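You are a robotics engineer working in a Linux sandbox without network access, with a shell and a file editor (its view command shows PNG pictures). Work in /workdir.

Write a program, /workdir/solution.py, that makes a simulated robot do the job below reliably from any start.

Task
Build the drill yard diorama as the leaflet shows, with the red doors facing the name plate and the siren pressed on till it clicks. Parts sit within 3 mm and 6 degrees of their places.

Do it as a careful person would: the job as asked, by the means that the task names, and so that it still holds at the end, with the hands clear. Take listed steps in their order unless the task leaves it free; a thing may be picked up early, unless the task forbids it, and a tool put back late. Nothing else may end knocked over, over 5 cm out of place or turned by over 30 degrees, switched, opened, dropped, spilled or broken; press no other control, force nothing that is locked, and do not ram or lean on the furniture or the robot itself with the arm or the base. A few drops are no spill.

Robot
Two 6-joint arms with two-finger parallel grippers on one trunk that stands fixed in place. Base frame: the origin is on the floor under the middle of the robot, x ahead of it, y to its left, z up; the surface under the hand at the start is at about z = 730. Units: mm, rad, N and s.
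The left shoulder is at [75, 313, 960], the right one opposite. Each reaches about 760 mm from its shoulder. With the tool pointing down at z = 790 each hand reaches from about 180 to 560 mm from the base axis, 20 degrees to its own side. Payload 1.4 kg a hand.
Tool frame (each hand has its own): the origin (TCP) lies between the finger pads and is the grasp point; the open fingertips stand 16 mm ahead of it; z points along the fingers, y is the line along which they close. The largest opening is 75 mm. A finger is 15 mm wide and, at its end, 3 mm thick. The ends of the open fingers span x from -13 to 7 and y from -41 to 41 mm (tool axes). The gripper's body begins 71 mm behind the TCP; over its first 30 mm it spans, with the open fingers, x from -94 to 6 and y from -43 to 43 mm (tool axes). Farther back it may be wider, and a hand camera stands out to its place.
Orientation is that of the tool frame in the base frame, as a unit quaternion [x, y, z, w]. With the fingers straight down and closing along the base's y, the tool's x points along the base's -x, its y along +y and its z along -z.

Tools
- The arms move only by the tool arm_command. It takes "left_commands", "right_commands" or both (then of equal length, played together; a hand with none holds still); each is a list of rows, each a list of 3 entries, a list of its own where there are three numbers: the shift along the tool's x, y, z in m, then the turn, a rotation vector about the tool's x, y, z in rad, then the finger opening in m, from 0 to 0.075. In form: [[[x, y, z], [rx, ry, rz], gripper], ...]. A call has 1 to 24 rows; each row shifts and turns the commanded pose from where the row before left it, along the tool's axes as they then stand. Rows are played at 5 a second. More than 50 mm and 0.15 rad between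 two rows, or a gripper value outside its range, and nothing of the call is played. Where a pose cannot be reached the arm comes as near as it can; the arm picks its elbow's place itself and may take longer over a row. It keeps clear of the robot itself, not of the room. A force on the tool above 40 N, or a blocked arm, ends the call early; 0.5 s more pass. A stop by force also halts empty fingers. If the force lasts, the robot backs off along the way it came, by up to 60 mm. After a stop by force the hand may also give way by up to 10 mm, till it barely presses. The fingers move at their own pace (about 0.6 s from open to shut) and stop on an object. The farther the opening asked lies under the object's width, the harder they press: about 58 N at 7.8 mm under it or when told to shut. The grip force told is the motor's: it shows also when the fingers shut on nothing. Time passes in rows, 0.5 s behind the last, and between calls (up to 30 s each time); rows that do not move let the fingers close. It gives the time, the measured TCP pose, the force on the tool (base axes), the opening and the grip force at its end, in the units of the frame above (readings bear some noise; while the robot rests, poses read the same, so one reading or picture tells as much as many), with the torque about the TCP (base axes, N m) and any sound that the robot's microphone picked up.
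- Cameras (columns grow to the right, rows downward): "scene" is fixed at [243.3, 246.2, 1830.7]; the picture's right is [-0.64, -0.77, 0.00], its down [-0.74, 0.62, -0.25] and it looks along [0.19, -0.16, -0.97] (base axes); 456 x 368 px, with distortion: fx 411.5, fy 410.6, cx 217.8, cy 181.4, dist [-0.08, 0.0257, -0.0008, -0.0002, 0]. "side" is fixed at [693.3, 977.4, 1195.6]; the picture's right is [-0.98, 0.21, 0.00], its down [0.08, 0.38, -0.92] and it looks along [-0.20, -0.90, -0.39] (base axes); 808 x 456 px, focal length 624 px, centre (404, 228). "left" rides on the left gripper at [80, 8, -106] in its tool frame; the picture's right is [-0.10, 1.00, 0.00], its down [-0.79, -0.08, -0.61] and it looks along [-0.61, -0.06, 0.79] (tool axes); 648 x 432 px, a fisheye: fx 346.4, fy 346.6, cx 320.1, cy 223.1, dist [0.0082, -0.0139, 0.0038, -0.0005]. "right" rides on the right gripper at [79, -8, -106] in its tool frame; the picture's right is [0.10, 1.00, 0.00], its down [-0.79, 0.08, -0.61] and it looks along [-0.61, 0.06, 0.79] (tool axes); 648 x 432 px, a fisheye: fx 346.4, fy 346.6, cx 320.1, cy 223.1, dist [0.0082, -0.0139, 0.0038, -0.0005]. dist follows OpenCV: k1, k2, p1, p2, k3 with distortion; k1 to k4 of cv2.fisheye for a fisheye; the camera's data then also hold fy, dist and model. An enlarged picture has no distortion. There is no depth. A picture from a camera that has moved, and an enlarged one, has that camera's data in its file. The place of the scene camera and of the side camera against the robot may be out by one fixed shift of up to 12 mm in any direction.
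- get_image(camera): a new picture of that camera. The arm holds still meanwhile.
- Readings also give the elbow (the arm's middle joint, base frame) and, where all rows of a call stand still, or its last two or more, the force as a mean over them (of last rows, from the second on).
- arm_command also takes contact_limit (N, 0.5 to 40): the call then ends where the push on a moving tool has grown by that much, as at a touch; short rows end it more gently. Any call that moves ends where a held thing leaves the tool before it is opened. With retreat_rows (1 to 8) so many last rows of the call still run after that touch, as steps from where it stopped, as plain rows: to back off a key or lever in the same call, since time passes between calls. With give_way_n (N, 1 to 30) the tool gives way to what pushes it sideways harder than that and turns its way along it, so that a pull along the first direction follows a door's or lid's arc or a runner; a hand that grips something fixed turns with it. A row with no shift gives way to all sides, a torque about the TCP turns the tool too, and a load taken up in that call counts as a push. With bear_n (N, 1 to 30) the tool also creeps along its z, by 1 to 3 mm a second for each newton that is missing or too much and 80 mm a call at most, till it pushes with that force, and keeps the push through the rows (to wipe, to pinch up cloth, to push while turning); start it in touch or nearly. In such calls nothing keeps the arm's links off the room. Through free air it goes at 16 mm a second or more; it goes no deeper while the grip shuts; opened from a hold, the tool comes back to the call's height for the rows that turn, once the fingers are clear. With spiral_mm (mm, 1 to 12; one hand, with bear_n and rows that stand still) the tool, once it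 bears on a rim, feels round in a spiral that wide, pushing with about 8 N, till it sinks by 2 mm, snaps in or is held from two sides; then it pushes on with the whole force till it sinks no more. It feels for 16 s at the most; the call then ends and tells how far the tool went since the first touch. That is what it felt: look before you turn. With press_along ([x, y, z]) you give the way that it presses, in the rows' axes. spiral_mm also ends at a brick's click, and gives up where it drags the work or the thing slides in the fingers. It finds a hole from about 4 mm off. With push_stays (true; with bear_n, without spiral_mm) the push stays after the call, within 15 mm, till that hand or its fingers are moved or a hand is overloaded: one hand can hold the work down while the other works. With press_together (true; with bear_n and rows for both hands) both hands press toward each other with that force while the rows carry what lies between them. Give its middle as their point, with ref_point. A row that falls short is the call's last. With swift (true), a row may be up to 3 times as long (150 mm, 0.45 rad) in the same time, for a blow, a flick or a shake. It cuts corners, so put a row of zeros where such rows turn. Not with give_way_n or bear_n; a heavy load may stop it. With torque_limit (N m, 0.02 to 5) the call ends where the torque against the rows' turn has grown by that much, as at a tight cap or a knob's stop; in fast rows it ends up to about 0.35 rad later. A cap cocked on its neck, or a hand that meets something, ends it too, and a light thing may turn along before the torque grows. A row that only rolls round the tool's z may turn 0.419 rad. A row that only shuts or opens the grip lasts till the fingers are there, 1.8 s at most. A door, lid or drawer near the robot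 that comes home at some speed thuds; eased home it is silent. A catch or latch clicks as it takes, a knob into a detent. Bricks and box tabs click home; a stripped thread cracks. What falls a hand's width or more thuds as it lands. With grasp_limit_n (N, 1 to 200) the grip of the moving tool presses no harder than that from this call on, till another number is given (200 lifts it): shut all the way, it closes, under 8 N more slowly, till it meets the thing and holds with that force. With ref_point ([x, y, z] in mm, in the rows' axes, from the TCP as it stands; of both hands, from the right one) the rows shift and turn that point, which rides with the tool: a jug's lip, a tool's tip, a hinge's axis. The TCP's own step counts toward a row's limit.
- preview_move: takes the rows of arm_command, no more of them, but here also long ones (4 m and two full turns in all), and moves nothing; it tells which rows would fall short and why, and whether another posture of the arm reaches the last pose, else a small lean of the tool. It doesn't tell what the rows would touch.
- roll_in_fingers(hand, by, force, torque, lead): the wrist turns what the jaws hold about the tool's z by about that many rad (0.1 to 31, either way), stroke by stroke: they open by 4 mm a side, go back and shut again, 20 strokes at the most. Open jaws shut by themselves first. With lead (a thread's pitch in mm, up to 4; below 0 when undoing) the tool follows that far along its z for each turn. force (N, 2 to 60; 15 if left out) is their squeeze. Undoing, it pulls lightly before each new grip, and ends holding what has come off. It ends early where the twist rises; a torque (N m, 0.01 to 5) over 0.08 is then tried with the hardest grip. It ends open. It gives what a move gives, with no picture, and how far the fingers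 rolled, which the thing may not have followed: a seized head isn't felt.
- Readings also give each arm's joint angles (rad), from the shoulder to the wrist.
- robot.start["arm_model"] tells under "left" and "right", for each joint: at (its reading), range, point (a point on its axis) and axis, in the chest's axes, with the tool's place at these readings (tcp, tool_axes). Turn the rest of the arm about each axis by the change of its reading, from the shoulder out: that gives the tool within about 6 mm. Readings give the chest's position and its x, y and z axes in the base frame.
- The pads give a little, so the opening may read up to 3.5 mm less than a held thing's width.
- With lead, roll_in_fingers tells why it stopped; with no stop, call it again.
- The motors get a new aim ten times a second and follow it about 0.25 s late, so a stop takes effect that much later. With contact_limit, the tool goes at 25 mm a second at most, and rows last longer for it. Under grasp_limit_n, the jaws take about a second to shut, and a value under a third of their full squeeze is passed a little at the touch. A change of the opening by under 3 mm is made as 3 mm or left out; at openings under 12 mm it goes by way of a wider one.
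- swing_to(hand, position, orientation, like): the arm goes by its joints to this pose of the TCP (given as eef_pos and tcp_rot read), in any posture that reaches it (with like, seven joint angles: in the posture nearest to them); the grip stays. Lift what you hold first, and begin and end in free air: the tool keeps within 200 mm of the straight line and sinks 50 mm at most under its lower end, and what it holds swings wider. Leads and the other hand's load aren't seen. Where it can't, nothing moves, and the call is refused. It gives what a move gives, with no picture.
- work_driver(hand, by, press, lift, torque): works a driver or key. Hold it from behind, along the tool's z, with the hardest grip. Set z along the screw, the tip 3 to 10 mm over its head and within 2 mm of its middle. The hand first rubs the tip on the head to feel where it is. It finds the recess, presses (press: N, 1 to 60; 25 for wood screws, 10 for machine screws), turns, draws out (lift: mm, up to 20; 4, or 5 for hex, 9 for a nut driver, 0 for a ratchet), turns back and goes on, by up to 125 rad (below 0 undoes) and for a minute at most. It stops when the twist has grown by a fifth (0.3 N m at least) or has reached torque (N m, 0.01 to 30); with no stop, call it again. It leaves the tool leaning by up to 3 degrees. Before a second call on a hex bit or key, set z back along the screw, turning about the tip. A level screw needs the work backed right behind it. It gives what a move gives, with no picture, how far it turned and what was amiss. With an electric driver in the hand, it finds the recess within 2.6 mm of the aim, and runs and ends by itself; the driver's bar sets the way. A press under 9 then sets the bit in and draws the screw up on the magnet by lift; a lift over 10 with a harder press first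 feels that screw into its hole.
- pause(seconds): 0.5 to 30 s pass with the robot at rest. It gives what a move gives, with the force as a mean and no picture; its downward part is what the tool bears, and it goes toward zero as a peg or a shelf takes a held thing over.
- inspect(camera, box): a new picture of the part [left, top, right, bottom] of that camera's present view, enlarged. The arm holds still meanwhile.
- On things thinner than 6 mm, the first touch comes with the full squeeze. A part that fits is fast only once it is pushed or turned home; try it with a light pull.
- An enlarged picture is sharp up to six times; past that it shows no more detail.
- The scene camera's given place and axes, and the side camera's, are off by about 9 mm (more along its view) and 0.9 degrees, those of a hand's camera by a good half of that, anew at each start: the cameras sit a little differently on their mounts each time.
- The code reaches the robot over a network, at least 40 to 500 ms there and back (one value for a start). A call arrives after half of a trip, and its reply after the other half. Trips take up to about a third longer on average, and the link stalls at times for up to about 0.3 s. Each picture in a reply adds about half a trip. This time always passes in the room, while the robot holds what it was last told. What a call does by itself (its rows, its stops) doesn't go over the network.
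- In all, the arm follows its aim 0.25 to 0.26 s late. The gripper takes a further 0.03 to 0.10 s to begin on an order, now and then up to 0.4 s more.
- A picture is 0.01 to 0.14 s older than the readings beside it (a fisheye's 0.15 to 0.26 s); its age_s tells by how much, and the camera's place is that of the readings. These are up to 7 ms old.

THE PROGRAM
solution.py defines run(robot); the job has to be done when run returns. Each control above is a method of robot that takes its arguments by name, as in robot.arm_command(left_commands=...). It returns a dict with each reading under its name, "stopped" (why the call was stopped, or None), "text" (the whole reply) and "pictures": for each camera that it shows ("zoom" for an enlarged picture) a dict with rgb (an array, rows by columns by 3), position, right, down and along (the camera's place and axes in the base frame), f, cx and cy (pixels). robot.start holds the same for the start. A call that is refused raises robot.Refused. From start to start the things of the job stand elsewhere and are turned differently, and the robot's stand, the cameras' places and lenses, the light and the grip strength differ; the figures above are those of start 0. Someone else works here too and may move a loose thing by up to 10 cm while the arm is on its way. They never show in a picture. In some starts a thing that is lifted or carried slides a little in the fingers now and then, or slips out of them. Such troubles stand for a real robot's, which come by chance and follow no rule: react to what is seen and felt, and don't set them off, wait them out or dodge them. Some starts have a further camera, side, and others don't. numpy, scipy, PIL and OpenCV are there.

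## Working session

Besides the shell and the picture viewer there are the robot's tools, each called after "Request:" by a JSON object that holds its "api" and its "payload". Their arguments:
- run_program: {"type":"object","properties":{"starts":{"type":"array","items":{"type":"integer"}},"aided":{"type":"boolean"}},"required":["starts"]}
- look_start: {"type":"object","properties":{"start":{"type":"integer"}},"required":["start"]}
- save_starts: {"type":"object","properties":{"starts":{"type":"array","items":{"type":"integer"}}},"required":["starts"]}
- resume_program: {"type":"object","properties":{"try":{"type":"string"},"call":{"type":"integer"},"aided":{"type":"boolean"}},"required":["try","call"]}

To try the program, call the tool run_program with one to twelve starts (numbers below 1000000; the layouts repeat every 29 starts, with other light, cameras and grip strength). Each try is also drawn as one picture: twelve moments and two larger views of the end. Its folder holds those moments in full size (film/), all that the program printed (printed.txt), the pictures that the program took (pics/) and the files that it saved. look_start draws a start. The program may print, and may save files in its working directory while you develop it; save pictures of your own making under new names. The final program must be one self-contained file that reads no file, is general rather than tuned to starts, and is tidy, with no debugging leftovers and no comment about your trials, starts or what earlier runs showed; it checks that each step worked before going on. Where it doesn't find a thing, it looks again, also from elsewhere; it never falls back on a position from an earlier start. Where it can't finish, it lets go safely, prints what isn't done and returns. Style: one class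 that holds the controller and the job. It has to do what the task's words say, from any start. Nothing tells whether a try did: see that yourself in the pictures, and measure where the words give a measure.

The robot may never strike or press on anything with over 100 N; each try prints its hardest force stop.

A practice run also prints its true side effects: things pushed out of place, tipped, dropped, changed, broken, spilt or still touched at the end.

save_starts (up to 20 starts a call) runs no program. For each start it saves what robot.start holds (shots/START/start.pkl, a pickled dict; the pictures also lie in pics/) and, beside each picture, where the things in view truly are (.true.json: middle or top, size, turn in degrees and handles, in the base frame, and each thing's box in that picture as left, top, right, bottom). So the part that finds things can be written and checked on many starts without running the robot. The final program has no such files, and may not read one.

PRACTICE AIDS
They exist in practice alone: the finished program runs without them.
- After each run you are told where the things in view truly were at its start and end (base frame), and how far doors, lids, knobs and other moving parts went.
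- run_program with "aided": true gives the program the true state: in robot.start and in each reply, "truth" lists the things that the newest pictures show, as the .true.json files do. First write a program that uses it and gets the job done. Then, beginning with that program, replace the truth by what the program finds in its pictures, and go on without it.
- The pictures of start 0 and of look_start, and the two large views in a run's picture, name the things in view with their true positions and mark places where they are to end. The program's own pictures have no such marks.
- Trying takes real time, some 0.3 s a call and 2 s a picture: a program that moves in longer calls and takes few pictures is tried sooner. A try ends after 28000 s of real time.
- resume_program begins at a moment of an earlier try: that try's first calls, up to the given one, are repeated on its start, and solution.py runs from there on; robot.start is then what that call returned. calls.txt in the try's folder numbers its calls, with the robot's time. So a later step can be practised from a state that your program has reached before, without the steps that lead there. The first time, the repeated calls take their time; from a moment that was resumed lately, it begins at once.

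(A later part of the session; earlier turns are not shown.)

```bash
cd /workdir && cat src/a_geom.py src/b_shapes.py src/b_things.py
```

```text
import functools
import itertools
from types import SimpleNamespace as Bag

import cv2
import numpy as np
from scipy.linalg import block_diag
from scipy.spatial import ConvexHull
from scipy.spatial.transform import Rotation

# ---------------------------------------------------------------- poses

X, Y, Z = np.eye(3)
DEG = np.pi / 180


def turn(vector):
    return cv2.Rodrigues(np.asarray(vector, float))[0]


def turn_of(R):
    return Rotation.from_matrix(R[:3, :3]).as_rotvec()


def pose(R=np.eye(3), p=(0, 0, 0)):
    T = np.eye(4)
    T[:3, :3], T[:3, 3] = R, p
    return T


def shift(*p):
    return pose(p=np.ravel(p))


def skew(v):
    return np.cross(np.eye(3), v)


def spin(axis, angles):
    """The pose, or the stack of poses, turned about a unit axis."""
    angles, K = np.asarray(angles, float)[..., None, None], np.pad(skew(axis), (0, 1))
    return np.eye(4) + np.sin(angles) * K + (1 - np.cos(angles)) * (K @ K)


def inv(T):
    """The inverse of one pose or of a stack of poses."""
    out = np.zeros_like(T)
    out[..., :3, :3] = np.swapaxes(T[..., :3, :3], -1, -2)
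    out[..., :3, 3:] = -out[..., :3, :3] @ T[..., :3, 3:]
    out[..., 3, 3] = 1
    return out


def at(T, points):
    """Points carried by one pose or by a stack of poses."""
    points = np.asarray(points, float)
    if points.ndim == 1:
        return T[..., :3, :3] @ points + T[..., :3, 3]
    return points @ np.swapaxes(T[..., :3, :3], -1, -2) + T[..., None, :3, 3]


def about(pivot, twist):
    """The motion that turns by twist[3:] about a point and shifts it by twist[:3]."""
    R = turn(twist[3:])
    return pose(R, pivot - R @ pivot + twist[:3])


def twist_between(A, B):
    """Shift and turn, in the outer frame's axes, that take pose A to pose B."""
    return np.r_[B[:3, 3] - A[:3, 3], turn_of(B[:3, :3] @ A[:3, :3].T)]


def close(A, B, mm, degrees):
    twist = twist_between(A, B)
    return norm(twist[:3]) < mm and norm(twist[3:]) < degrees * DEG


def blend(A, B, share):
    return about(A[:3, 3], twist_between(A, B) * share) @ A


def norm(v):
    return np.linalg.norm(v, axis=-1)


def unit(v):
    return v / (norm(v)[..., None] + 1e-12)


def spread(mm, degrees, R=np.eye(3)):
    """The covariance of a twist, from its deviations along and about the axes R."""
    axes = np.kron(np.eye(2), R)
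    return axes @ np.diag(np.r_[np.ones(3) * mm, np.ones(3) * degrees * DEG] ** 2) @ axes.T


# ---------------------------------------------------------------- shapes (mm)

BRICK, TILE, CREAM, DOOR = (146, 83, 62), (138, 73, 57), (218, 207, 190), (150, 46, 40)
PANE, SLATE, ROAD, PAVING = (57, 57, 54), (79, 81, 86), (100, 100, 101), (184, 177, 163)
WOOD, PINE, YELLOW, WHITE = (90, 63, 41), (178, 146, 98), (200, 165, 75), (225, 220, 205)
BLUE, RED, GREEN, BAND = (56, 88, 135), (180, 48, 43), (55, 82, 62), (175, 155, 135)
GREY, CLOTH, IRON, GLASS = (143, 143, 136), (95, 118, 99), (68, 69, 72), (220, 205, 152)
STONE, BRASS, PAPER, CARBON = (170, 160, 143), (150, 115, 45), (220, 210, 195), (52, 52, 52)
SCARLET = (220, 52, 45)


def solid(points, colour, top=None, hole=False):
    """A convex piece: its planes with their colours, and its edges with the normals beside them."""
    points = np.asarray(points, float)
    hull = ConvexHull(points)
    _, first, face = np.unique(hull.equations.round(4) + 0.0, axis=0, return_index=True, return_inverse=True)
    planes = hull.equations[first]
    edges = [(*np.intersect1d(hull.simplices[i], hull.simplices[j]), face[i], face[j])
             for i, row in enumerate(hull.neighbors) for j in row if face[i] < face[j]]
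    a, b, left, right = np.array(edges).T
    colours = np.where(planes[:, 2:3] * (-1 if hole else 1) > 0.99, top or colour, colour)
    return Bag(points=points, planes=planes, colours=colours, hole=hole, ends=(a, b),
               edges=np.stack([points[a], points[b], planes[left, :3], planes[right, :3]], 1))


def loft(levels, colour, centre=(0, 0), **more):
    """A piece with rectangular cross sections: (z, half length, half width) each."""
    return solid([(centre[0] + i * x, centre[1] + j * y, z)
                  for z, x, y in levels for i in (-1, 1) for j in (-1, 1)], colour, **more)


def box(xs, ys, zs, colour, **more):
    return solid(list(itertools.product(xs, ys, zs)), colour, **more)


def lathe(levels, colour, centre=(0, 0), sides=24, **more):
    """A round piece: (z, radius) each."""
    angles = np.arange(sides) * 2 * np.pi / sides
    return solid([(centre[0] + r * np.cos(a), centre[1] + r * np.sin(a), z)
                  for z, r in levels for a in angles], colour, **more)


def shape(pieces):
    """Pieces joined into one thing; those marked as holes are cut out of the others."""
    counts = [len(p.planes) for p in pieces]
    points = np.vstack([p.points for p in pieces])
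    edges = np.vstack([p.edges for p in pieces])
    hole = np.array([p.hole for p in pieces])
    return Bag(planes=np.vstack([p.planes for p in pieces]), colours=np.vstack([p.colours for p in pieces]),
               starts=np.cumsum([0] + counts[:-1]), owner=np.repeat(np.arange(len(pieces)), counts),
               hole=hole, edges=edges, sharp=(edges[:, 2] * edges[:, 3]).sum(1) < 0.88,
               hollow=np.repeat(hole, [len(p.edges) for p in pieces]),
               low=points.min(0), high=points.max(0), pieces=pieces)


# ---------------------------------------------------------------- the kit (mm)
# Each thing's origin is the middle of its underside; doors and name plate face its -y.

TABLE_Z, BOARD_HEIGHT, BASE_HEIGHT, PLUG_HEIGHT = 730, 9, 14, 8
TOWER_SITE, HOUSE_SITE, BUTT_SITE = (-72, 24), (28, 26), (104, 34)
POST_SITES, HOLDER_SITES = ((-108, -46), (108, -46)), ((320, 30), (320, 90))
PINCH = np.array([0.5, 0, 13])  # the spot between the fingertips, in the tool's frame
DOWN = pose(np.diag([-1.0, 1, -1]))
FINGER = ((16, -6, 0, 2.8), (-9, -29, 0.8, 7.2), (-30, -48, 2, 16), (-50, -80, 4.3, 24.4), (-60, -90, 4.3, 24.4))
FINGER_FRONT = 6.5  # with FINGER's z, x of the back edge, inner and outer face


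def plug(z, x, y, centre=(0, 0)):
    return loft([(z, x, y), (z + PLUG_HEIGHT - 2, x, y), (z + PLUG_HEIGHT, x - 2, y - 2)], CREAM, centre)


def recess(x, y):
    return loft([(0, x, y), (PLUG_HEIGHT, x, y)], BRICK, hole=True)


def walls(x, y, z):
    return [loft([(0, x, y), (z - 4, x, y)], BRICK), loft([(z - 4, x, y), (z, x, y)], BAND),
            loft([(z - 1, x - 0.7, y - 0.7), (z + 0.05, x - 0.7, y - 0.7)], TILE),
            plug(z, x - 6.3, y - 6.3), recess(x - 5.8, y - 5.8)]


def framed(face, depth, xs, zs, colour):
    """A window or door leaf in its frame, on the wall that lies so many quarter turns from the front."""
    def sheet(rim, proud, paint):
        corners = itertools.product((xs[0] + rim, xs[1] - rim), (1 - depth, -depth - proud),
                                    (zs[0] and zs[0] + rim, zs[1] - rim))
        return solid(at(spin(Z, face * np.pi / 2), list(corners)), paint)
    return [sheet(0, 0.05, CREAM), sheet(1.3, 0.1, colour)]


def doors(depth, middle, half, height):
    return [piece for xs in ((-half, 0.7), (-0.7, half))
            for piece in framed(0, depth, np.add(xs, middle), (0, height), DOOR)]


def base_pieces():
    z = BASE_HEIGHT
    pieces = [loft([(0, 130, 70), (z - 0.1, 130, 70)], WOOD), box((-42, 42), (-70.2, -69), (1.5, 11), BRASS),
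              box((-128.7, 128.7), (-7.4, 68.7), (z - 1, z), PAVING),
              box((-128.7, 128.7), (-68.7, -7.4), (z - 1, z), ROAD),
              plug(z, 21.7, 21.7, TOWER_SITE), plug(z, 39.7, 19.7, HOUSE_SITE),
              lathe([(z, 19), (z + 8, 19)], CREAM, BUTT_SITE),
              lathe([(z + 0.01, 15.7), (z + 8, 15.7)], PAVING, BUTT_SITE, hole=True)]
    for site in POST_SITES:
        pieces += [lathe([(z, 10.9), (z + 3, 10.9)], CREAM, site), lathe([(5, 7.4), (z + 3, 7.4)], PANE, site, hole=True)]
    pieces += [box((x - 0.7, x + 0.7), (-63.5, -10.8), (z - 1, z + 0.05), WHITE) for x in (-13, 28.1, 69.2)]
    pieces += [solid([(x + dx + side, y, h) for dx, y in ((0, -13.5), (10, -40.3))
                      for side in (-0.7, 0.7) for h in (z - 1, z + 0.05)], YELLOW)
               for x in -92.8 + 9.1 * np.arange(6)]
    return pieces


@functools.cache
def fingers(opening):
    """A gripper's two fingers and its body, in the tool's frame."""
    pieces = [solid([(x, side * (opening / 2 + y), z) for z, back, *faces in pair
                     for x in (back, FINGER_FRONT) for y in faces], CARBON)
              for side in (-1, 1) for pair in zip(FINGER, FINGER[1:])]
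    form = shape(pieces + [box((-90, FINGER_FRONT), (-43, 43), (-90, -55), CARBON)])
    level = form.edges[:, :2, 2]
    form.edges, form.sharp, form.hollow = (
        values[(level.max(1) > -50) & ((level[:, 0] != level[:, 1]) | (level[:, 0] == FINGER[0][0]))]
        for values in (form.edges, form.sharp, form.hollow))
    return form


def kind(name, pieces, blocks=None, turns=1, key=None, rests=(), width=None, spots=(), sides=(0,), slants=(0, 0)):
    """A sort of thing.

    blocks are boxes (two corners each) that enclose it, turns is its symmetry about z and key the colour
    that gives it away. rests are its ways to lie other than upright, as an axis and degrees. The fingers
    take it across its width at the spots (x, z), from the sides (degrees about z), and at need askew by up
    to the slants (degrees about z and x).
    """
    form = shape(pieces)
    blocks = np.array(blocks or [(form.low, form.high)], float)
    corners = np.vstack([piece.points for piece in pieces])
    rests = [spin(axis, degrees * DEG) for axis, degrees in ((Z, 0), *rests)]
    rests = [shift(0, 0, -at(rest, corners)[:, 2].min()) @ rest for rest in rests]
    counts = np.ceil((blocks[:, 1] - blocks[:, 0]) / 20).astype(int) + 1
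    skin = [point for (low, high), count in zip(blocks, counts) if width
            for point in itertools.product(*map(np.linspace, low, high, count))]
    return Bag(name=name, form=form, blocks=blocks, middle=(form.low + form.high) / 2, corners=corners,
               radius=norm(form.high - form.low) / 2, skin=np.array(skin), key=key, rests=rests,
               turns=spin(Z, np.arange(turns) * 2 * np.pi / turns), round=turns == ROUND,
               width=width, spots=spots, sides=sides, slants=slants, grasps=None)


def storey(name, trim, turns):
    return kind(name, walls(28, 28, 50) + trim, [((-28, -28, 0), (28, 28, 50)), ((-22, -22, 50), (22, 22, 58))],
                turns, BRICK, [(X, 90), (X, 180)] + [(X, -90), (Y, 90), (Y, -90)] * (turns == 1), 56,
                [(0, 26), (0, 38)], range(0, 360 // turns, 90), (26, 18))


ROUND = 24
STOREY = storey("storey", [], 4)
GROUND = storey("ground storey", doors(28, 0, 12.5, 39.3), 1)
WINDOW = storey("window storey", [p for k in range(4) for p in framed(k, 28, (-10.4, 10.4), (13.7, 38.7), PANE)], 4)
HOUSE_TRIM = [p for k in (1, 3) for p in framed(k, 46, (-9.4, 9.4), (16, 35.2), PANE)]
HOUSE_TRAITS = dict(blocks=[((-46, -26, 0), (46, 26, 48)), ((-40, -20, 48), (40, 20, 56))], key=BRICK, width=52,
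                    rests=[(X, 90), (X, -90), (Y, 90), (Y, -90), (X, 180)],
                    spots=[(x, z) for x in (-36, -18, 0, 18, 36) for z in (24, 36)], slants=(26, 18))
SHELL = kind("pump house", walls(46, 26, 48) + HOUSE_TRIM, turns=2, **HOUSE_TRAITS)
HOUSE = kind("pump house", walls(46, 26, 48) + HOUSE_TRIM + doors(26, -21, 16, 37) + doors(26, 21, 16, 37),
             sides=(0, 180), **HOUSE_TRAITS)
ROOF = kind("roof", [loft([(0, 49, 29), (9.6, 49, 29)], STONE), loft([(9.6, 49, 29), (25.8, 49, 0.2)], SLATE),
                     loft([(24.5, 49, 1.3), (26.6, 49, 1.3)], TILE), recess(40.2, 20.2)],
            [((-49, -29, 0), (49, 29, 10)), ((-49, -22, 10), (49, 22, 18)), ((-49, -9, 18), (49, 9, 27))],
            2, SLATE, [(X, 150), (Y, 90)], 58, [(x, z) for x in (-32, -16, 0, 16, 32) for z in (5, 6.5, 8)],
            slants=(26, 0))
DECK = kind("roof deck", [loft([(0, 29, 29), (12, 29, 29)], STONE), recess(22.2, 22.2),
                          lathe([(12, 6.9), (24.7, 6.9)], IRON), lathe([(24.7, 4.6), (30, 4.6), (31, 3.4)], IRON)]
            + [box(*[(-28, 28), (y - 0.9, y + 0.9)][::order], (20.8, 22.6), YELLOW)
               for order in (1, -1) for y in (-27.3, 27.3)],
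            [((-29, -29, 0), (29, 29, 23)), ((-5, -5, 23), (5, 5, 31))],
            4, STONE, [(X, 90), (X, 163)], 58, [(x, z) for x in (-14, 0, 14) for z in (5.5, 7, 9)],
            slants=(26, 0))
SIREN = kind("siren", [lathe([(0, 9.5), (13.4, 9.5)], SCARLET), lathe([(13.4, 10.4), (16.4, 5.8), (18, 1)], RED),
                       lathe([(0, 4.8), (7.5, 4.8)], DOOR, hole=True)],
             turns=ROUND, key=RED, rests=[(X, 85), (X, 153)], width=20,
             spots=[(0, 5.5), (0, 7), (0, 9), (0, 11), (-3, 10), (3, 10)])
BUTT = kind("water butt", [lathe([(0, 13.3), (1.7, 15), (34.4, 15), (36.6, 9.5), (38, 1)], BLUE)]
            + [lathe([(z - 0.6, 15.3), (z + 0.6, 15.3)], IRON) for z in (13.5, 27.9)],
            turns=ROUND, key=BLUE, rests=[(X, 90)], width=30, spots=[(0, 19), (0, 25)])
POST = kind("lantern post", [lathe([(0, 7), (29, 7), (35.2, 2.2)], GREEN, sides=16),
                             lathe([(30, 2.2), (79.1, 2.2)], GREEN, sides=16),
                             lathe([(79.1, 3.7), (90, 6.7)], GLASS, sides=16),
                             lathe([(90, 7.5), (96.3, 1.5), (97, 1)], GREEN, sides=16)],
            turns=ROUND, key=GREEN, rests=[(X, 90)], width=14, spots=[(0, 21), (0, 24), (-2.7, 21), (2.7, 21)])
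BASE = kind("base", base_pieces(), [((-130, -70, 0), (130, 70, 14.5)), ((-94, 2, 14), (123, 53, 22))])
BOARD = kind("board", [loft([(0, 380, 160), (BOARD_HEIGHT, 380, 160)], PINE, top=GREY),
                       loft([(BOARD_HEIGHT, 15, 50), (BOARD_HEIGHT + 10, 15, 50)], PINE, (320, 60))],
             [((-380, -160, -20), (380, 160, BOARD_HEIGHT)), ((305, 10, 0), (335, 110, BOARD_HEIGHT + 10))])
TABLE = kind("table", [box((-700, 545), (-260, 560), (-20, 0), CLOTH)],
             [((-700, -300, -100), (600, 600, 0)), ((545, -700, 0), (800, 600, 900))])
LEAFLET = kind("leaflet", [box((-210, 210), (0, 307), (-2, 0), PAPER)])
LEAFLET_SITE = shift(0, 233, 0) @ spin(X, 60 * DEG)  # about where it leans, in the board's frame
TRUNK = kind("trunk", [box((-100, 135), (-390, 390), (800, 905), CARBON)])
GUARD = kind("zone that the arms' controller shuns", [box((-100, 166), (-430, 430), (760, 885), CARBON)])
PARKED_HAND = kind("parked hand", [box((-120, 110), (-70, 70), (-280, 16), CARBON)])

# The leaflet's steps: the part, the step that it stands on (or the base), its place there,
# how deep it goes in, and from how far aside it is still guided in.
STEPS = ((BUTT, None, (*BUTT_SITE, BASE_HEIGHT), 8, 2.4),
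         (HOUSE, None, (*HOUSE_SITE, BASE_HEIGHT), 8, 2.2),
         (ROOF, 1, (0, 0, 48), 8, 2.2),
         (GROUND, None, (*TOWER_SITE, BASE_HEIGHT), 8, 2.2),
         (WINDOW, 3, (0, 0, 50), 8, 2.2),
         (WINDOW, 4, (0, 0, 50), 8, 2.2),
         (DECK, 5, (0, 0, 50), 8, 2.2),
         (SIREN, 6, (0, 0, 23.5), 7.5, 1.4),
         (POST, None, (*POST_SITES[0], 5), 12, 1.4),
         (POST, None, (*POST_SITES[1], 5), 12, 1.4))


def alike(sort, T, near):
    """Of the poses in which a part looks as it does at T, the one turned most like the pose near."""
    M, pitch = inv(T) @ near, 2 * np.pi / len(sort.turns)
    yaw = np.arctan2(M[1, 0] - M[0, 1], M[0, 0] + M[1, 1])
    return T @ spin(Z, yaw if sort.round else round(yaw / pitch) * pitch)


def misfit(sort, T, seat):
    """How far a part lies beside a seat and above it (mm), and how far it is turned from it (degrees)."""
    twist = twist_between(alike(sort, seat, T), T)
    return norm(twist[:2]), twist[2], norm(twist[3:]) / DEG
```

```bash
cd /workdir && cat src/c_vision.py src/d_arm.py
```

```text
# ---------------------------------------------------------------- pictures

def view_of(picture):
    """A picture with its camera; T is the camera's pose: right, down, along and place."""
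    axes = np.array([picture["right"], picture["down"], picture["along"]], float).T
    return Bag(rgb=picture["rgb"], T=pose(Rotation.from_matrix(axes).as_matrix(), picture["position"]),
               f=np.array([picture["f"], picture.get("fy", picture["f"])]),
               c=np.array([picture["cx"], picture["cy"]]) - 0.5,
               model=picture.get("model"), dist=picture.get("dist"), blurred={}, cast=np.zeros(3))


def bend(view, r):
    """How far from the picture's middle, in focal lengths, a ray of slope r lands."""
    k = view.dist
    if view.model == "fisheye":
        t = np.arctan(r)
        return t * (1 + t**2 * (k[0] + t**2 * (k[1] + t**2 * (k[2] + t**2 * k[3]))))
    if view.model == "radial":
        return r * (1 + k[0] * r**2 + k[1] * r**4)
    return r


def project(view, points):
    p = (np.asarray(points, float) - view.T[:3, 3]) @ view.T[:3, :3]
    slope = p[..., :2] / np.maximum(p[..., 2:], 1e-3)
    r = norm(slope)[..., None] + 1e-9
    return slope / r * bend(view, r) * view.f + view.c


def rays_through(view, pixels):
    flat = (np.asarray(pixels, float) - view.c) / view.f
    slopes = np.tan(np.linspace(0, 1.4, 400))
    r = np.interp(norm(flat), bend(view, slopes), slopes)[..., None]
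    return unit(np.concatenate([unit(flat) * r, np.ones_like(r)], -1)) @ view.T[:3, :3].T


def inside(view, pixels, margin=0):
    size = np.array(view.rgb.shape[1::-1])
    return ((pixels >= margin) & (pixels <= size - 1 - margin)).all(-1)


def sample(view, pixels, step=1.0):
    """The picture's colours at a table of pixels, smoothed to suit their spacing."""
    level = int(round(2 * np.log2(max(step, 1))))
    if level not in view.blurred:
        view.blurred[level] = cv2.GaussianBlur(view.rgb.astype(np.float32), (0, 0), 0.55 * 2 ** (level / 2))
    return cv2.remap(view.blurred[level], pixels.astype(np.float32), None, cv2.INTER_LINEAR,
                     borderMode=cv2.BORDER_REPLICATE)


def cast(things, eye, rays):
    """For rays from one point: how far each goes, the shaded colour it meets and that thing's number."""
    depth = np.full(len(rays), np.inf)
    colour = np.full((len(rays), 3), 140.0)
    which = np.full(len(rays), -1)
    for number, (form, T) in enumerate(things):
        origin, local = at(inv(T), eye), rays @ T[:3, :3] + 1e-9
        low, high = (form.low - origin) / local, (form.high - origin) / local
        enter, leave = np.minimum(low, high).max(1), np.maximum(low, high).min(1)
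        near = np.flatnonzero((enter <= leave) & (leave > 0) & (enter < depth))
        if not len(near):
            continue
        slant = (form.planes[:, :3] @ local[near].T).astype(np.float32)
        reach = -(form.planes @ np.r_[origin, 1]).astype(np.float32)[:, None] / slant
        enter = np.maximum.reduceat(np.where(slant < 0, reach, -np.inf), form.starts)
        leave = np.minimum.reduceat(np.where(slant > 0, reach, np.inf), form.starts)
        first = enter[~form.hole]
        for start, end in zip(enter[form.hole], leave[form.hole]):
            first = np.where((start < first + 0.05) & (first < end), end, first)
        first = np.where((first < leave[~form.hole]) & (first > 0), first, np.inf)
        piece, first = np.flatnonzero(~form.hole)[first.argmin(0)], first.min(0)
        hit = first < depth[near]
        own = (form.owner[:, None] == piece[hit]) | form.hole[form.owner, None]
        plane = ((reach[:, hit] == first[hit]) & own).argmax(0)
        up = form.planes[plane, :3] @ T[2, :3] * np.where(form.hole[form.owner[plane]], -1, 1)
        depth[near[hit]], which[near[hit]] = first[hit], number
        colour[near[hit]] = form.colours[plane] * (0.72 + 0.28 * up)[:, None]
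    return depth, colour, which


def edge_points(view, things, others, step, most):
    """Points on the things' visible edges, with the colours expected across each."""
    eye = view.T[:3, 3]
    ends = []
    for form, T in things:
        facing = np.einsum("eij,ej->ei", form.edges[:, 2:], at(inv(T), eye) - form.edges[:, 0]) > 0
        shown = form.sharp & (facing.any(1) | form.hollow) | (facing[:, 0] != facing[:, 1]) & ~form.hollow
        ends.append(at(T, form.edges[shown, :2].reshape(-1, 3)).reshape(-1, 2, 3))
    a, b = np.vstack(ends).transpose(1, 0, 2)
    length = norm(unit(a - eye) - unit(b - eye)) * view.f[0]
    total = np.cumsum(length)
    marks = np.arange(0.5, min(total[-1] / (2 * step), 6 * most)) * max(2 * step, total[-1] / (6 * most))
    edge = np.minimum(np.searchsorted(total, marks), len(a) - 1)
    points = b[edge] + (a - b)[edge] * ((total[edge] - marks) / length[edge])[:, None]
    keep = np.flatnonzero(inside(view, project(view, points), 3 * step))
    distance = norm(points[keep] - eye)
    for forms, give in ((things, 0.25), (others, 3)):
        shown = cast(forms, eye, unit(points[keep] - eye))[0] > distance - give
        keep, distance = keep[shown], distance[shown]
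    keep = keep[np.linspace(0, len(keep) - 1, min(len(keep), most)).astype(int)]
    points, tangent = points[keep], unit(b - a)[edge[keep]]
    normal = unit(np.cross(points - eye, tangent))
    pitch = norm(points - eye) * step / view.f[0]
    across = points[:, None] + (normal * pitch[:, None])[:, None] * np.arange(-2.5, 3)[:, None]
    rays = unit(across.reshape(-1, 3) - eye)
    (depth, colours, _), (behind, background, _) = cast(things, eye, rays), cast(others, eye, rays)
    colours = np.where((depth < behind + 3)[:, None], colours, background).reshape(-1, 6, 3)
    return Bag(points=points, tangent=tangent, normal=normal, pitch=pitch, colours=colours)


OPPONENT = np.array([[0.33, 0.33, 0.33], [2.7, -2.7, 0], [1.25, 1.25, -2.5]], np.float32).T


def edge_likeness(view, e, step, reach):
    """How well the picture matches each expected edge, for shifts of -reach to reach steps across it."""
    pixel = project(view, e.points)
    across = project(view, e.points + e.normal * e.pitch[:, None]) - pixel
    along = unit(project(view, e.points + e.tangent * 0.1) - pixel) * 1.5 * step
    line = pixel[:, None] + across[:, None] * np.arange(-reach - 3.5, reach + 4)[:, None]
    seen = sum(sample(view, line + along[:, None] * k, step) for k in (-1, 0, 1)) / 3
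    window = np.lib.stride_tricks.sliding_window_view
    level = window(seen.mean(2), 8, 1).mean(2) + 12
    seen = window(np.diff(seen, axis=1) @ OPPONENT, 7, 1)
    steps = np.pad(np.diff(e.colours, axis=1) @ OPPONENT, ((0, 0), (2, 2), (0, 0)))
    wanted = 0.3 * steps[:, :-2] + 0.4 * steps[:, 1:-1] + 0.3 * steps[:, 2:]
    wanted = (wanted / (e.colours.mean((1, 2)) + 12)[:, None, None]).transpose(0, 2, 1)
    strength = (wanted**2).sum((1, 2))
    match = np.einsum("nsck,nck->ns", seen, wanted) / level
    energy = np.einsum("nsck,nsck->ns", seen, seen) / level**2
    likeness = np.maximum(2 * match / (strength[:, None] + energy + 0.001), 0) ** 2
    return likeness * inside(view, line[:, 4:-3]), strength / (strength + 0.01)


DRAWS = np.random.default_rng(0).normal(size=(3000, 6)) * np.linspace(0, 1.4, 3000)[:, None] ** 0.3


def settle(likeness, weight, slopes, rest, pull, twist, width):
    """From a first twist on, draw the edges to the likeliest shifts nearby. Returns twist and information."""
    shifts = np.arange(likeness.shape[1]) - likeness.shape[1] // 2
    for width in np.geomspace(max(width, 1.0), 0.9, 7):
        near = likeness * np.exp(-0.5 * ((shifts - (slopes @ twist)[:, None]) / width) ** 2)
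        mass = near.sum(1) + 1e-9
        goal = slopes @ twist + 1.5 * (near @ shifts / mass - slopes @ twist)
        trust = weight * near.max(1) ** 2 / (near.max(1) + 0.1)
        trust *= min(1, 60 / (trust.sum() + 1e-9)) / (0.45 * width) ** 2
        information = slopes.T @ (slopes * trust[:, None])
        twist = np.linalg.solve(information + pull, slopes.T @ (trust * goal) + pull @ rest)
    return twist, information


def fit(view, things, others, pivot, prior, most=260):
    """Move the things as one, within the prior covariance, till their edges match the picture.

    Returns the motion, its twist about the pivot, the picture's information on that twist,
    how much edge is in view and the share of it that matches (0 to 1).
    """
    pull = np.linalg.inv(prior)
    motion, twist, doubt = np.eye(4), np.zeros(6), prior
    result = Bag(motion=motion, twist=twist, information=np.zeros((6, 6)), edges=0.0, match=0.0)
    scale = view.f[0] / np.mean([norm(T[:3, 3] - view.T[:3, 3]) for _, T in things])
    size = max(np.sort(form.high - form.low)[1] for form, _ in things) * scale
    finest = max(1.0, min(scale / 4, size / 30))
    step = finest
    for stage in range(3):
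        moved = [(form, motion @ T) for form, T in things]
        centre = pivot + twist[:3]
        if stage == 0:
            lever = norm(things[0][1][:3, 3] - pivot) + size / scale / 2
            doubt_px = scale * np.sqrt(max(np.diag(prior)[:3]) + max(np.diag(prior)[3:]) * lever**2)
            step = np.clip(doubt_px / 5, finest, max(size / 22, finest))
        else:
            step = max(finest, step / 2.2) if stage == 1 else finest
        e = edge_points(view, moved, others, step, most if stage else most * 2 // 3)
        if len(e.points) < 8:
            return result
        slopes = np.c_[e.normal, np.cross(e.points - centre, e.normal)] / e.pitch[:, None]
        sway = np.sqrt(np.einsum("ni,ij,nj->n", slopes, doubt, slopes))
        reach = int(np.clip(2.5 * sway.max(), 6, 45))
        likeness, weight = edge_likeness(view, e, step, reach)
        firsts, width = [np.zeros(6)], 2.0 if stage == 1 else 1.3
        if stage == 0 and sway.mean() > 1.2:
            width = np.clip(sway.mean() / 4, 1.2, 3)
            soft = cv2.GaussianBlur(likeness.astype(np.float32), (int(4 * width) | 1, 1), width * 0.8)
            soft = np.pad(soft * weight[:, None].astype(np.float32), ((0, 0), (1, 1)))
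            draws = DRAWS @ np.linalg.cholesky(prior).T
            column = np.clip((slopes @ draws.T + reach + 1.5).astype(np.int32), 0, 2 * reach + 2)
            firsts = draws[np.argsort(-np.take_along_axis(soft, column, 1).sum(0))[:6]]
        best = None
        for first in firsts:
            change, information = settle(likeness, weight, slopes, -twist, pull, first, width)
            column = np.clip(slopes @ change + reach, 0, 2 * reach)
            close = np.exp(-0.5 * ((np.arange(2 * reach + 1) - column[:, None]) / 1.2) ** 2)
            match = weight @ (likeness * close).max(1) / (weight.sum() + 1e-9)
            merit = match - 0.004 * (twist + change) @ pull @ (twist + change)
            if best is None or merit > best[0]:
                best = merit, match, change, information
        _, match, change, information = best
        motion = about(centre, change) @ motion
        twist = np.r_[at(motion, pivot) - pivot, turn_of(motion)]
        doubt = np.linalg.inv(information + pull)
    error, span = 0.12 + 0.2 / scale, np.ptp(e.points, axis=0).max()  # errors that all edges may share
    ray = unit(e.points.mean(0) - view.T[:3, 3])
    shared = spread(error, error / span / DEG)
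    shared[:3, :3] += np.outer(ray, ray) * (2.5 * error * view.f[0] / scale / span) ** 2
    damping = np.linalg.inv(np.eye(6) + information @ shared)
    twist = np.linalg.solve(damping @ information + pull, damping @ (information + pull) @ twist)
    return Bag(motion=about(pivot, twist), twist=twist, information=damping @ information, edges=weight.sum(), match=match)


def tints(rgb):
    """Brightness, red against green and yellow against blue, as logarithms."""
    return np.log(np.asarray(rgb, np.float32) + 8) @ np.array([[1 / 3, 1, 0.5], [1 / 3, -1, 0.5], [1 / 3, 0, -1]], np.float32)


TINT_SCALE = np.array([0.3, 0.14, 0.16], np.float32)


def seen_tints(view, points, grain):
    """The tints that a table of points shows, over spots of grain mm, freed of the camera's colour cast."""
    step = grain * view.f[0] / norm(points - view.T[:3, 3]).mean()
    return tints(sample(view, project(view, points), step)) - view.cast


def balance(view, things, plain):
    """Take the picture's colour cast from where it shows the thing with the number plain."""
    height, width = view.rgb.shape[:2]
    pixels = np.stack(np.meshgrid(np.linspace(5, width - 5, 28), np.linspace(5, height - 5, 24)), -1)
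    _, colour, which = cast(things, view.T[:3, 3], rays_through(view, pixels).reshape(-1, 3))
    if (which == plain).sum() > 25:
        view.cast = np.median((tints(sample(view, pixels, 2)).reshape(-1, 3) - tints(colour))[which == plain], 0)


def agreement(view, sort, T, others, shade=0.25):
    """The share of a thing that is in plain view, and the share of that which has the right colours."""
    eye = view.T[:3, 3]
    spots = at(T, sort.form.low + SPOTS * (sort.form.high - sort.form.low))
    rays = unit(spots - eye)
    depth, colour, which = cast([(sort.form, T)], eye, rays)
    own = which == 0
    shown = own & (cast(others, eye, rays)[0] > depth) & inside(view, project(view, spots))
    if shown.sum() < 12:
        return 0.0, 0.0
    wanted, seen = tints(colour[shown]), seen_tints(view, spots[None, shown], 1.5)[0]
    wanted[:, 0] += np.clip(np.median(seen[:, 0] - wanted[:, 0]), -shade, 0)  # it may lie in shade
    wanted[:, 1:] *= np.clip((seen * wanted)[:, 1:].sum() / ((wanted[:, 1:] ** 2).sum() + 1e-6), 1, 1.5)
    off = (seen - wanted) / np.hypot(TINT_SCALE, wanted * (0, 0.2, 0.2))
    return shown.sum() / own.sum(), np.exp(-(off**2).sum(1) / 8).mean()


SPOTS = np.random.default_rng(1).random((500, 3))


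def level_grid(centre, half, cell):
    xs, ys = (np.arange(-(h // cell), h // cell + 1) * cell for h in np.ones(2) * half)
    return centre + np.stack([*np.meshgrid(xs, ys), np.zeros((len(ys), len(xs)))], -1)


def patches(view, sort, centre, half, known, count):
    """The likeliest places, on a level around the centre, where a sort's key colour shows outside known things."""
    cell = np.clip(sort.radius / 25, 1.5, 5)
    grid, eye = level_grid(centre, half, cell), view.T[:3, 3]
    off = seen_tints(view, grid, 1.5)[..., None, :] - tints(np.multiply([sort.key, GREY, CLOTH], 0.95))
    sharp = norm(off / (0.3, 0.04, 0.04))
    coarse = grid[::3, ::3]
    free = cast(known, eye, unit(coarse.reshape(-1, 3) - eye))[2].reshape(coarse.shape[:2]) < 0
    free = cv2.resize(cv2.erode(free.astype(np.uint8), np.ones((3, 3))), grid.shape[1::-1])
    likeness = np.exp(-0.5 * norm(off[..., 0, :] / TINT_SCALE) ** 2) * (sharp.argmin(-1) == 0)
    likeness *= free * inside(view, project(view, grid))
    width = min(sort.radius, 1.5 * sort.form.high[0]) / cell
    heat = cv2.GaussianBlur(likeness.astype(np.float32), (0, 0), width / 2)
    peaks = np.argwhere((heat == cv2.dilate(heat, np.ones((int(width) | 1,) * 2))) & (heat > 0.008))
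    return [grid[i, j] for i, j in sorted(peaks, key=lambda p: -heat[p[0], p[1]])[:count]]


def guesses(view, sort, rest, centre, half, ground, count=2):
    """The poses of a thing, lying in one way on the level of the centre, whose drawings best match the picture."""
    cell, eye = max(sort.radius / 16, 1.0), view.T[:3, 3]
    middle = at(rest, sort.middle)
    grid = level_grid(centre + Z * middle[2], np.add(half, 1.2 * sort.radius), cell)
    seen = np.ascontiguousarray(seen_tints(view, grid, cell) / TINT_SCALE, np.float32)
    patch = level_grid(centre + Z * middle[2], 1.2 * sort.radius, cell / 2)
    size = (len(patch) + 1) // 2
    rays = unit(patch.reshape(-1, 3) - eye)
    behind = cast(ground, eye, rays)[1]
    period = 360 // len(sort.turns) if abs(rest[2, 2]) > 0.99 else 360
    found = []
    for yaw in np.arange(0, period, 15):
        T = shift(centre) @ spin(Z, yaw * DEG) @ shift(-middle[0], -middle[1], 0) @ rest
        _, colour, which = cast([(sort.form, T)], eye, rays)
        drawn = np.where(which[:, None] == 0, colour, behind).reshape(patch.shape).astype(np.float32)
        drawn = tints(cv2.GaussianBlur(drawn, (0, 0), 1.1)[::2, ::2]) / TINT_SCALE
        mask = cv2.dilate((which == 0).reshape(patch.shape[:2]).astype(np.uint8), np.ones((11, 11)))[::2, ::2]
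        score = np.nan_to_num(cv2.matchTemplate(seen, drawn, cv2.TM_CCOEFF_NORMED, mask=mask), posinf=0)
        i, j = np.unravel_index(score.argmax(), score.shape)
        found.append((score[i, j], shift(grid[i + size // 2, j + size // 2] - centre - Z * middle[2]) @ T))
    return sorted(found, key=lambda guess: -guess[0])[:count]


def mosaic(whole, parts):
    """Enlarged pictures of one camera, joined into a single one."""
    f = parts[0].f
    corners = np.array([(corner - p.c) / p.f * f for p in parts for corner in (np.zeros(2), p.rgb.shape[1::-1])])
    size = tuple(np.ptp(corners, axis=0).astype(int))
    view = Bag(T=whole.T, f=f, c=-corners.min(0), model=None, dist=None, blurred={}, cast=whole.cast)
    pixels = np.stack(np.meshgrid(*map(np.arange, size)), -1)
    view.rgb = sample(whole, project(whole, whole.T[:3, 3] + rays_through(view, pixels))).astype(np.uint8)
    for p in parts:
        warp = np.c_[np.diag(f / p.f), view.c - p.c * f / p.f]
        cv2.warpAffine(p.rgb, warp, size, view.rgb, borderMode=cv2.BORDER_TRANSPARENT)
    return view


# ---------------------------------------------------------------- arms (mm, rad)

SIDES = {"left": 1, "right": -1}
AXES = np.array([Z, Y, Y, Y, X, Z])
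UPPER_ARM, FOREARM, WRIST, HAND = 264, (245, 60), 74, np.array([-44, 0, -166.3])
LINKS = [np.eye(4), shift(20, 0, 0), shift(0, 0, UPPER_ARM) @ spin(Y, -np.pi / 2),
         shift(FOREARM[0], 0, FOREARM[1]) @ spin(Y, -np.pi / 2), shift(0, 0, -WRIST), np.eye(4)]
LOW = np.array([-1.6, -1.3, 0.38, -1.536, -1.536, -2.059])
HIGH = np.array([1.6, 2.05, 2.9, 1.536, 1.536, 2.059])
STIFFNESS = np.array([80, 80, 80, 10, 10, 10]) * 1000.0  # N mm per rad
FRICTION = np.array([5, 23, 13, 10, 13, 13]) / 1000  # how far a joint trails its command
JERK = np.array([2.5, 3.5, 4.5, 2.5, 2.5, 2.5]) / 1000  # how exactly it stops
LIFT = np.eye(6)[1]  # the joint that lowers the tool


def shoulder(side):
    return np.array([60, 300 * side, 960.0])


def links(side, joints):
    """The frames of the six links and of the tool, for one posture or a stack of postures."""
    frames = [shift(shoulder(side))]
    for k, (link, axis) in enumerate(zip(LINKS, AXES)):
        frames.append(frames[-1] @ link @ spin(axis, joints[..., k]))
    return frames[1:] + [frames[-1] @ shift(HAND) @ DOWN]


def tool_at(side, joints):
    return links(side, joints)[-1]


def jacobian(side, joints, pivot):
    frames = np.stack(links(side, joints)[:6], -3)
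    axes = np.einsum("...kij,kj->...ki", frames[..., :3, :3], AXES)
    shifts = np.cross(axes, pivot[..., None, :] - frames[..., :3, 3])
    return np.swapaxes(np.concatenate([shifts, axes], -1), -1, -2)


def joints_for(side, T):
    """The posture for a pose of the tool, or for a stack of them; not a number where it is too far."""
    level = T @ DOWN
    wrist = at(level, -HAND) - shoulder(side)
    yaw = np.arctan2(wrist[..., 1], wrist[..., 0])
    M = spin(Z, -yaw) @ level
    pitch = np.arctan2(M[..., 0, 2], M[..., 2, 2])
    out = norm(wrist[..., :2]) - LINKS[1][0, 3] + WRIST * np.sin(pitch)
    up = wrist[..., 2] + WRIST * np.cos(pitch)
    fore = np.hypot(*FOREARM)
    cosine = (out**2 + up**2 - UPPER_ARM**2 - fore**2) / (2 * UPPER_ARM * fore)
    bent = np.arccos(np.where(abs(cosine) <= 1, cosine, np.nan))
    lean = np.arctan2(out, up) - np.arctan2(fore * np.sin(bent), UPPER_ARM + fore * cosine)
    elbow = bent + np.arctan2(FOREARM[1], FOREARM[0])
    return np.stack([yaw, lean, elbow, pitch - lean - elbow + np.pi, -np.arcsin(np.clip(M[..., 1, 2], -1, 1)),
                     np.arctan2(M[..., 1, 0], M[..., 1, 1])], -1)


def friction(side, joints):
    """The joints' friction; that of the lifting joint grows with the arm's reach."""
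    reach = norm(links(side, joints)[4][..., :2, 3] - shoulder(side)[:2])
    return FRICTION * (1 + LIFT * (reach[..., None] / 400 - 1))


def strain(joints):
    """A cost that grows near the joints' ends and is infinite past them."""
    room = np.nan_to_num(np.minimum(joints - LOW, HIGH - joints), nan=-1)
    return np.where(room.min(-1) > 0.035, (np.maximum(1 - room / 0.3, 0) ** 2).sum(-1), np.inf)


def hand_balls(inner, outer):
    """Balls (x, y, z, radius) in the tool's frame that cover the hand while its opening changes."""
    levels = np.array(FINGER)[::-1]
    balls = [(x, y, -72, 14) for x in (-5, -44, -83) for y in (-32, 0, 32)]
    balls += [(-44, 0, z, 33) for z in (-100, -133, -166)] + [(-80, 0, -98, 16), (88, 0, -117, 23)]
    balls += [(x, 0, -117, 11) for x in (0, 20, 40, 60)]
    for z in (16, 10, 2, -9, -20, -30, -40, -50, -60):
        back, near, far = (np.interp(z, levels[:, 0], column) for column in levels.T[1:])
        balls += [(x, side * y, z, 0) for x in np.linspace(FINGER_FRONT, back, 2 + int(-back / 22))
                  for y in (inner / 2 + near, outer / 2 + far) for side in (-1, 1)]
    return np.array(balls)


def arm_balls(side, joints, hand):
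    """The middles of the balls that cover a whole arm, and their radii."""
    frames = links(side, joints)
    fore = [(x, 0, FOREARM[1], 38) for x in (65, 125, 185, 245)]
    parts = ((frames[2], np.array(fore)), (frames[3], np.array([(0, 0, -40, 38), (55, 0, -WRIST, 38)])), (frames[6], hand))
    return (np.concatenate([at(T, balls[:, :3]) for T, balls in parts], -2),
            np.concatenate([balls[:, 3] for _, balls in parts]))


def gap_to(things, points, radii=0.0, most=40):
    """For each set of balls, the least gap to the blocks of the things (kind, pose), up to a most."""
    gap = np.full(len(points), float(most))
    if not len(points):
        return gap
    pad = np.max(radii) + most
    low, high = points.min(1) - pad, points.max(1) + pad
    for sort, T in things:
        for block in sort.blocks:
            middle, half = at(T, block.mean(0)), (block[1] - block[0]) / 2
            extent = abs(T[:3, :3]) @ half
            near = ((low < middle + extent) & (high > middle - extent)).all(1)
            beyond = abs((points[near] - middle) @ T[:3, :3]) - half
            a, b, c = np.moveaxis(beyond, -1, 0)
            outside = np.sqrt(np.maximum(a, 0) ** 2 + np.maximum(b, 0) ** 2 + np.maximum(c, 0) ** 2)
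            distance = outside + np.minimum(np.maximum(np.maximum(a, b), c), 0)
            gap[near] = np.minimum(gap[near], (distance - radii).min(1))
    return gap


def opening_for(sort):
    return min(75, sort.width + 20)


def grasps_of(sort):
    """The tool's poses in a part's frame for holding it, and for taking it.

    A part that is out of reach otherwise is taken askew; it turns into the hold `settled` as the fingers shut.
    """
    if sort.grasps is None:
        lowest = min(z for _, z in sort.spots)
        spots = list(itertools.product(sort.sides, sort.spots, np.arange(-180, 180, 7.5)))
        places = np.array([spin(Z, side * DEG) @ shift(x, 0, z) for side, (x, z), _ in spots])
        leans = spin(Y, np.array([lean for *_, lean in spots]) * DEG) @ DOWN @ shift(-PINCH)
        x, z = np.array([spot for _, spot, _ in spots]).T

        def clear(tools, opening):
            balls = hand_balls(opening, opening)
            return gap_to([(sort, np.eye(4))], at(tools, balls[:, :3]), balls[:, 3]) > 3

        held = clear(places @ leans, sort.width + 12)
        places, leans, x, z = places[held], leans[held], x[held], z[held]
        takes, settled, extra = [], [], []
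        for yaw, roll in itertools.product(*(np.unique(np.linspace(-most, most, 5)) for most in sort.slants)):
            tools = places @ spin(Z, yaw * DEG) @ spin(X, roll * DEG) @ leans
            fits = np.flatnonzero(clear(tools, 75) & (z > lowest) if yaw or roll else np.ones(len(z)))
            takes, settled = takes + [tools[fits]], settled + [fits]
            extra += [3.5 * bool(yaw or roll) + (yaw**2 + roll**2) / 150] * len(fits)
        sort.grasps = Bag(holds=places @ leans, costs=(x / sort.form.high[0]) ** 2 + 1.5 * (z - lowest) / sort.form.high[2],
                          takes=np.vstack(takes), settled=np.concatenate(settled), extra=np.array(extra))
    return sort.grasps


def pushes_of(sort, T):
    """Ways for a fingertip to push a part: where it meets the part, its own way, and where the part then lies."""
    along, middle, gyration = T[:3, abs(T[2, :3]).argmin()], at(T, sort.middle), 0.7 * sort.radius
    pushes = []
    for yaw, share, length in itertools.product(range(0, 360, 30), (-0.7, 0, 0.7), (20, 40, 65)):
        way = at(spin(Z, yaw * DEG), unit(along * (1, 1, 0)))
        aside = np.cross(Z, way)
        behind = middle + aside * share * np.ptp(at(T, sort.corners) @ aside) / 2 - 100 * way
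        distance = cast([(sort.form, T)], behind, way[None])[0][0]
        if np.isfinite(distance):
            contact, motion = behind + distance * way, np.eye(4)
            for _ in range(8):
                lever = np.cross(Z, at(motion, contact) - at(motion, middle)) / gyration
                slide = np.linalg.solve(np.eye(3) + np.outer(lever, lever), way * length / 8)
                motion = about(at(motion, middle), np.r_[slide, Z * (lever @ slide) / gyration]) @ motion
            pushes.append(Bag(contact=contact, way=way, length=length, place=motion @ T))
    return pushes


# The tool's poses that have the tip of its shut fingers at the origin.
POINTERS = np.array([spin(Z, toward * DEG) @ spin(Y, lean * DEG) @ spin(Z, yaw * DEG) @ DOWN @ shift(0, 0, -15)
                     for lean in (0, 20, 35, 48) for toward in range(0, 360, 30 if lean else 360) for yaw in range(0, 360, 30)])
```

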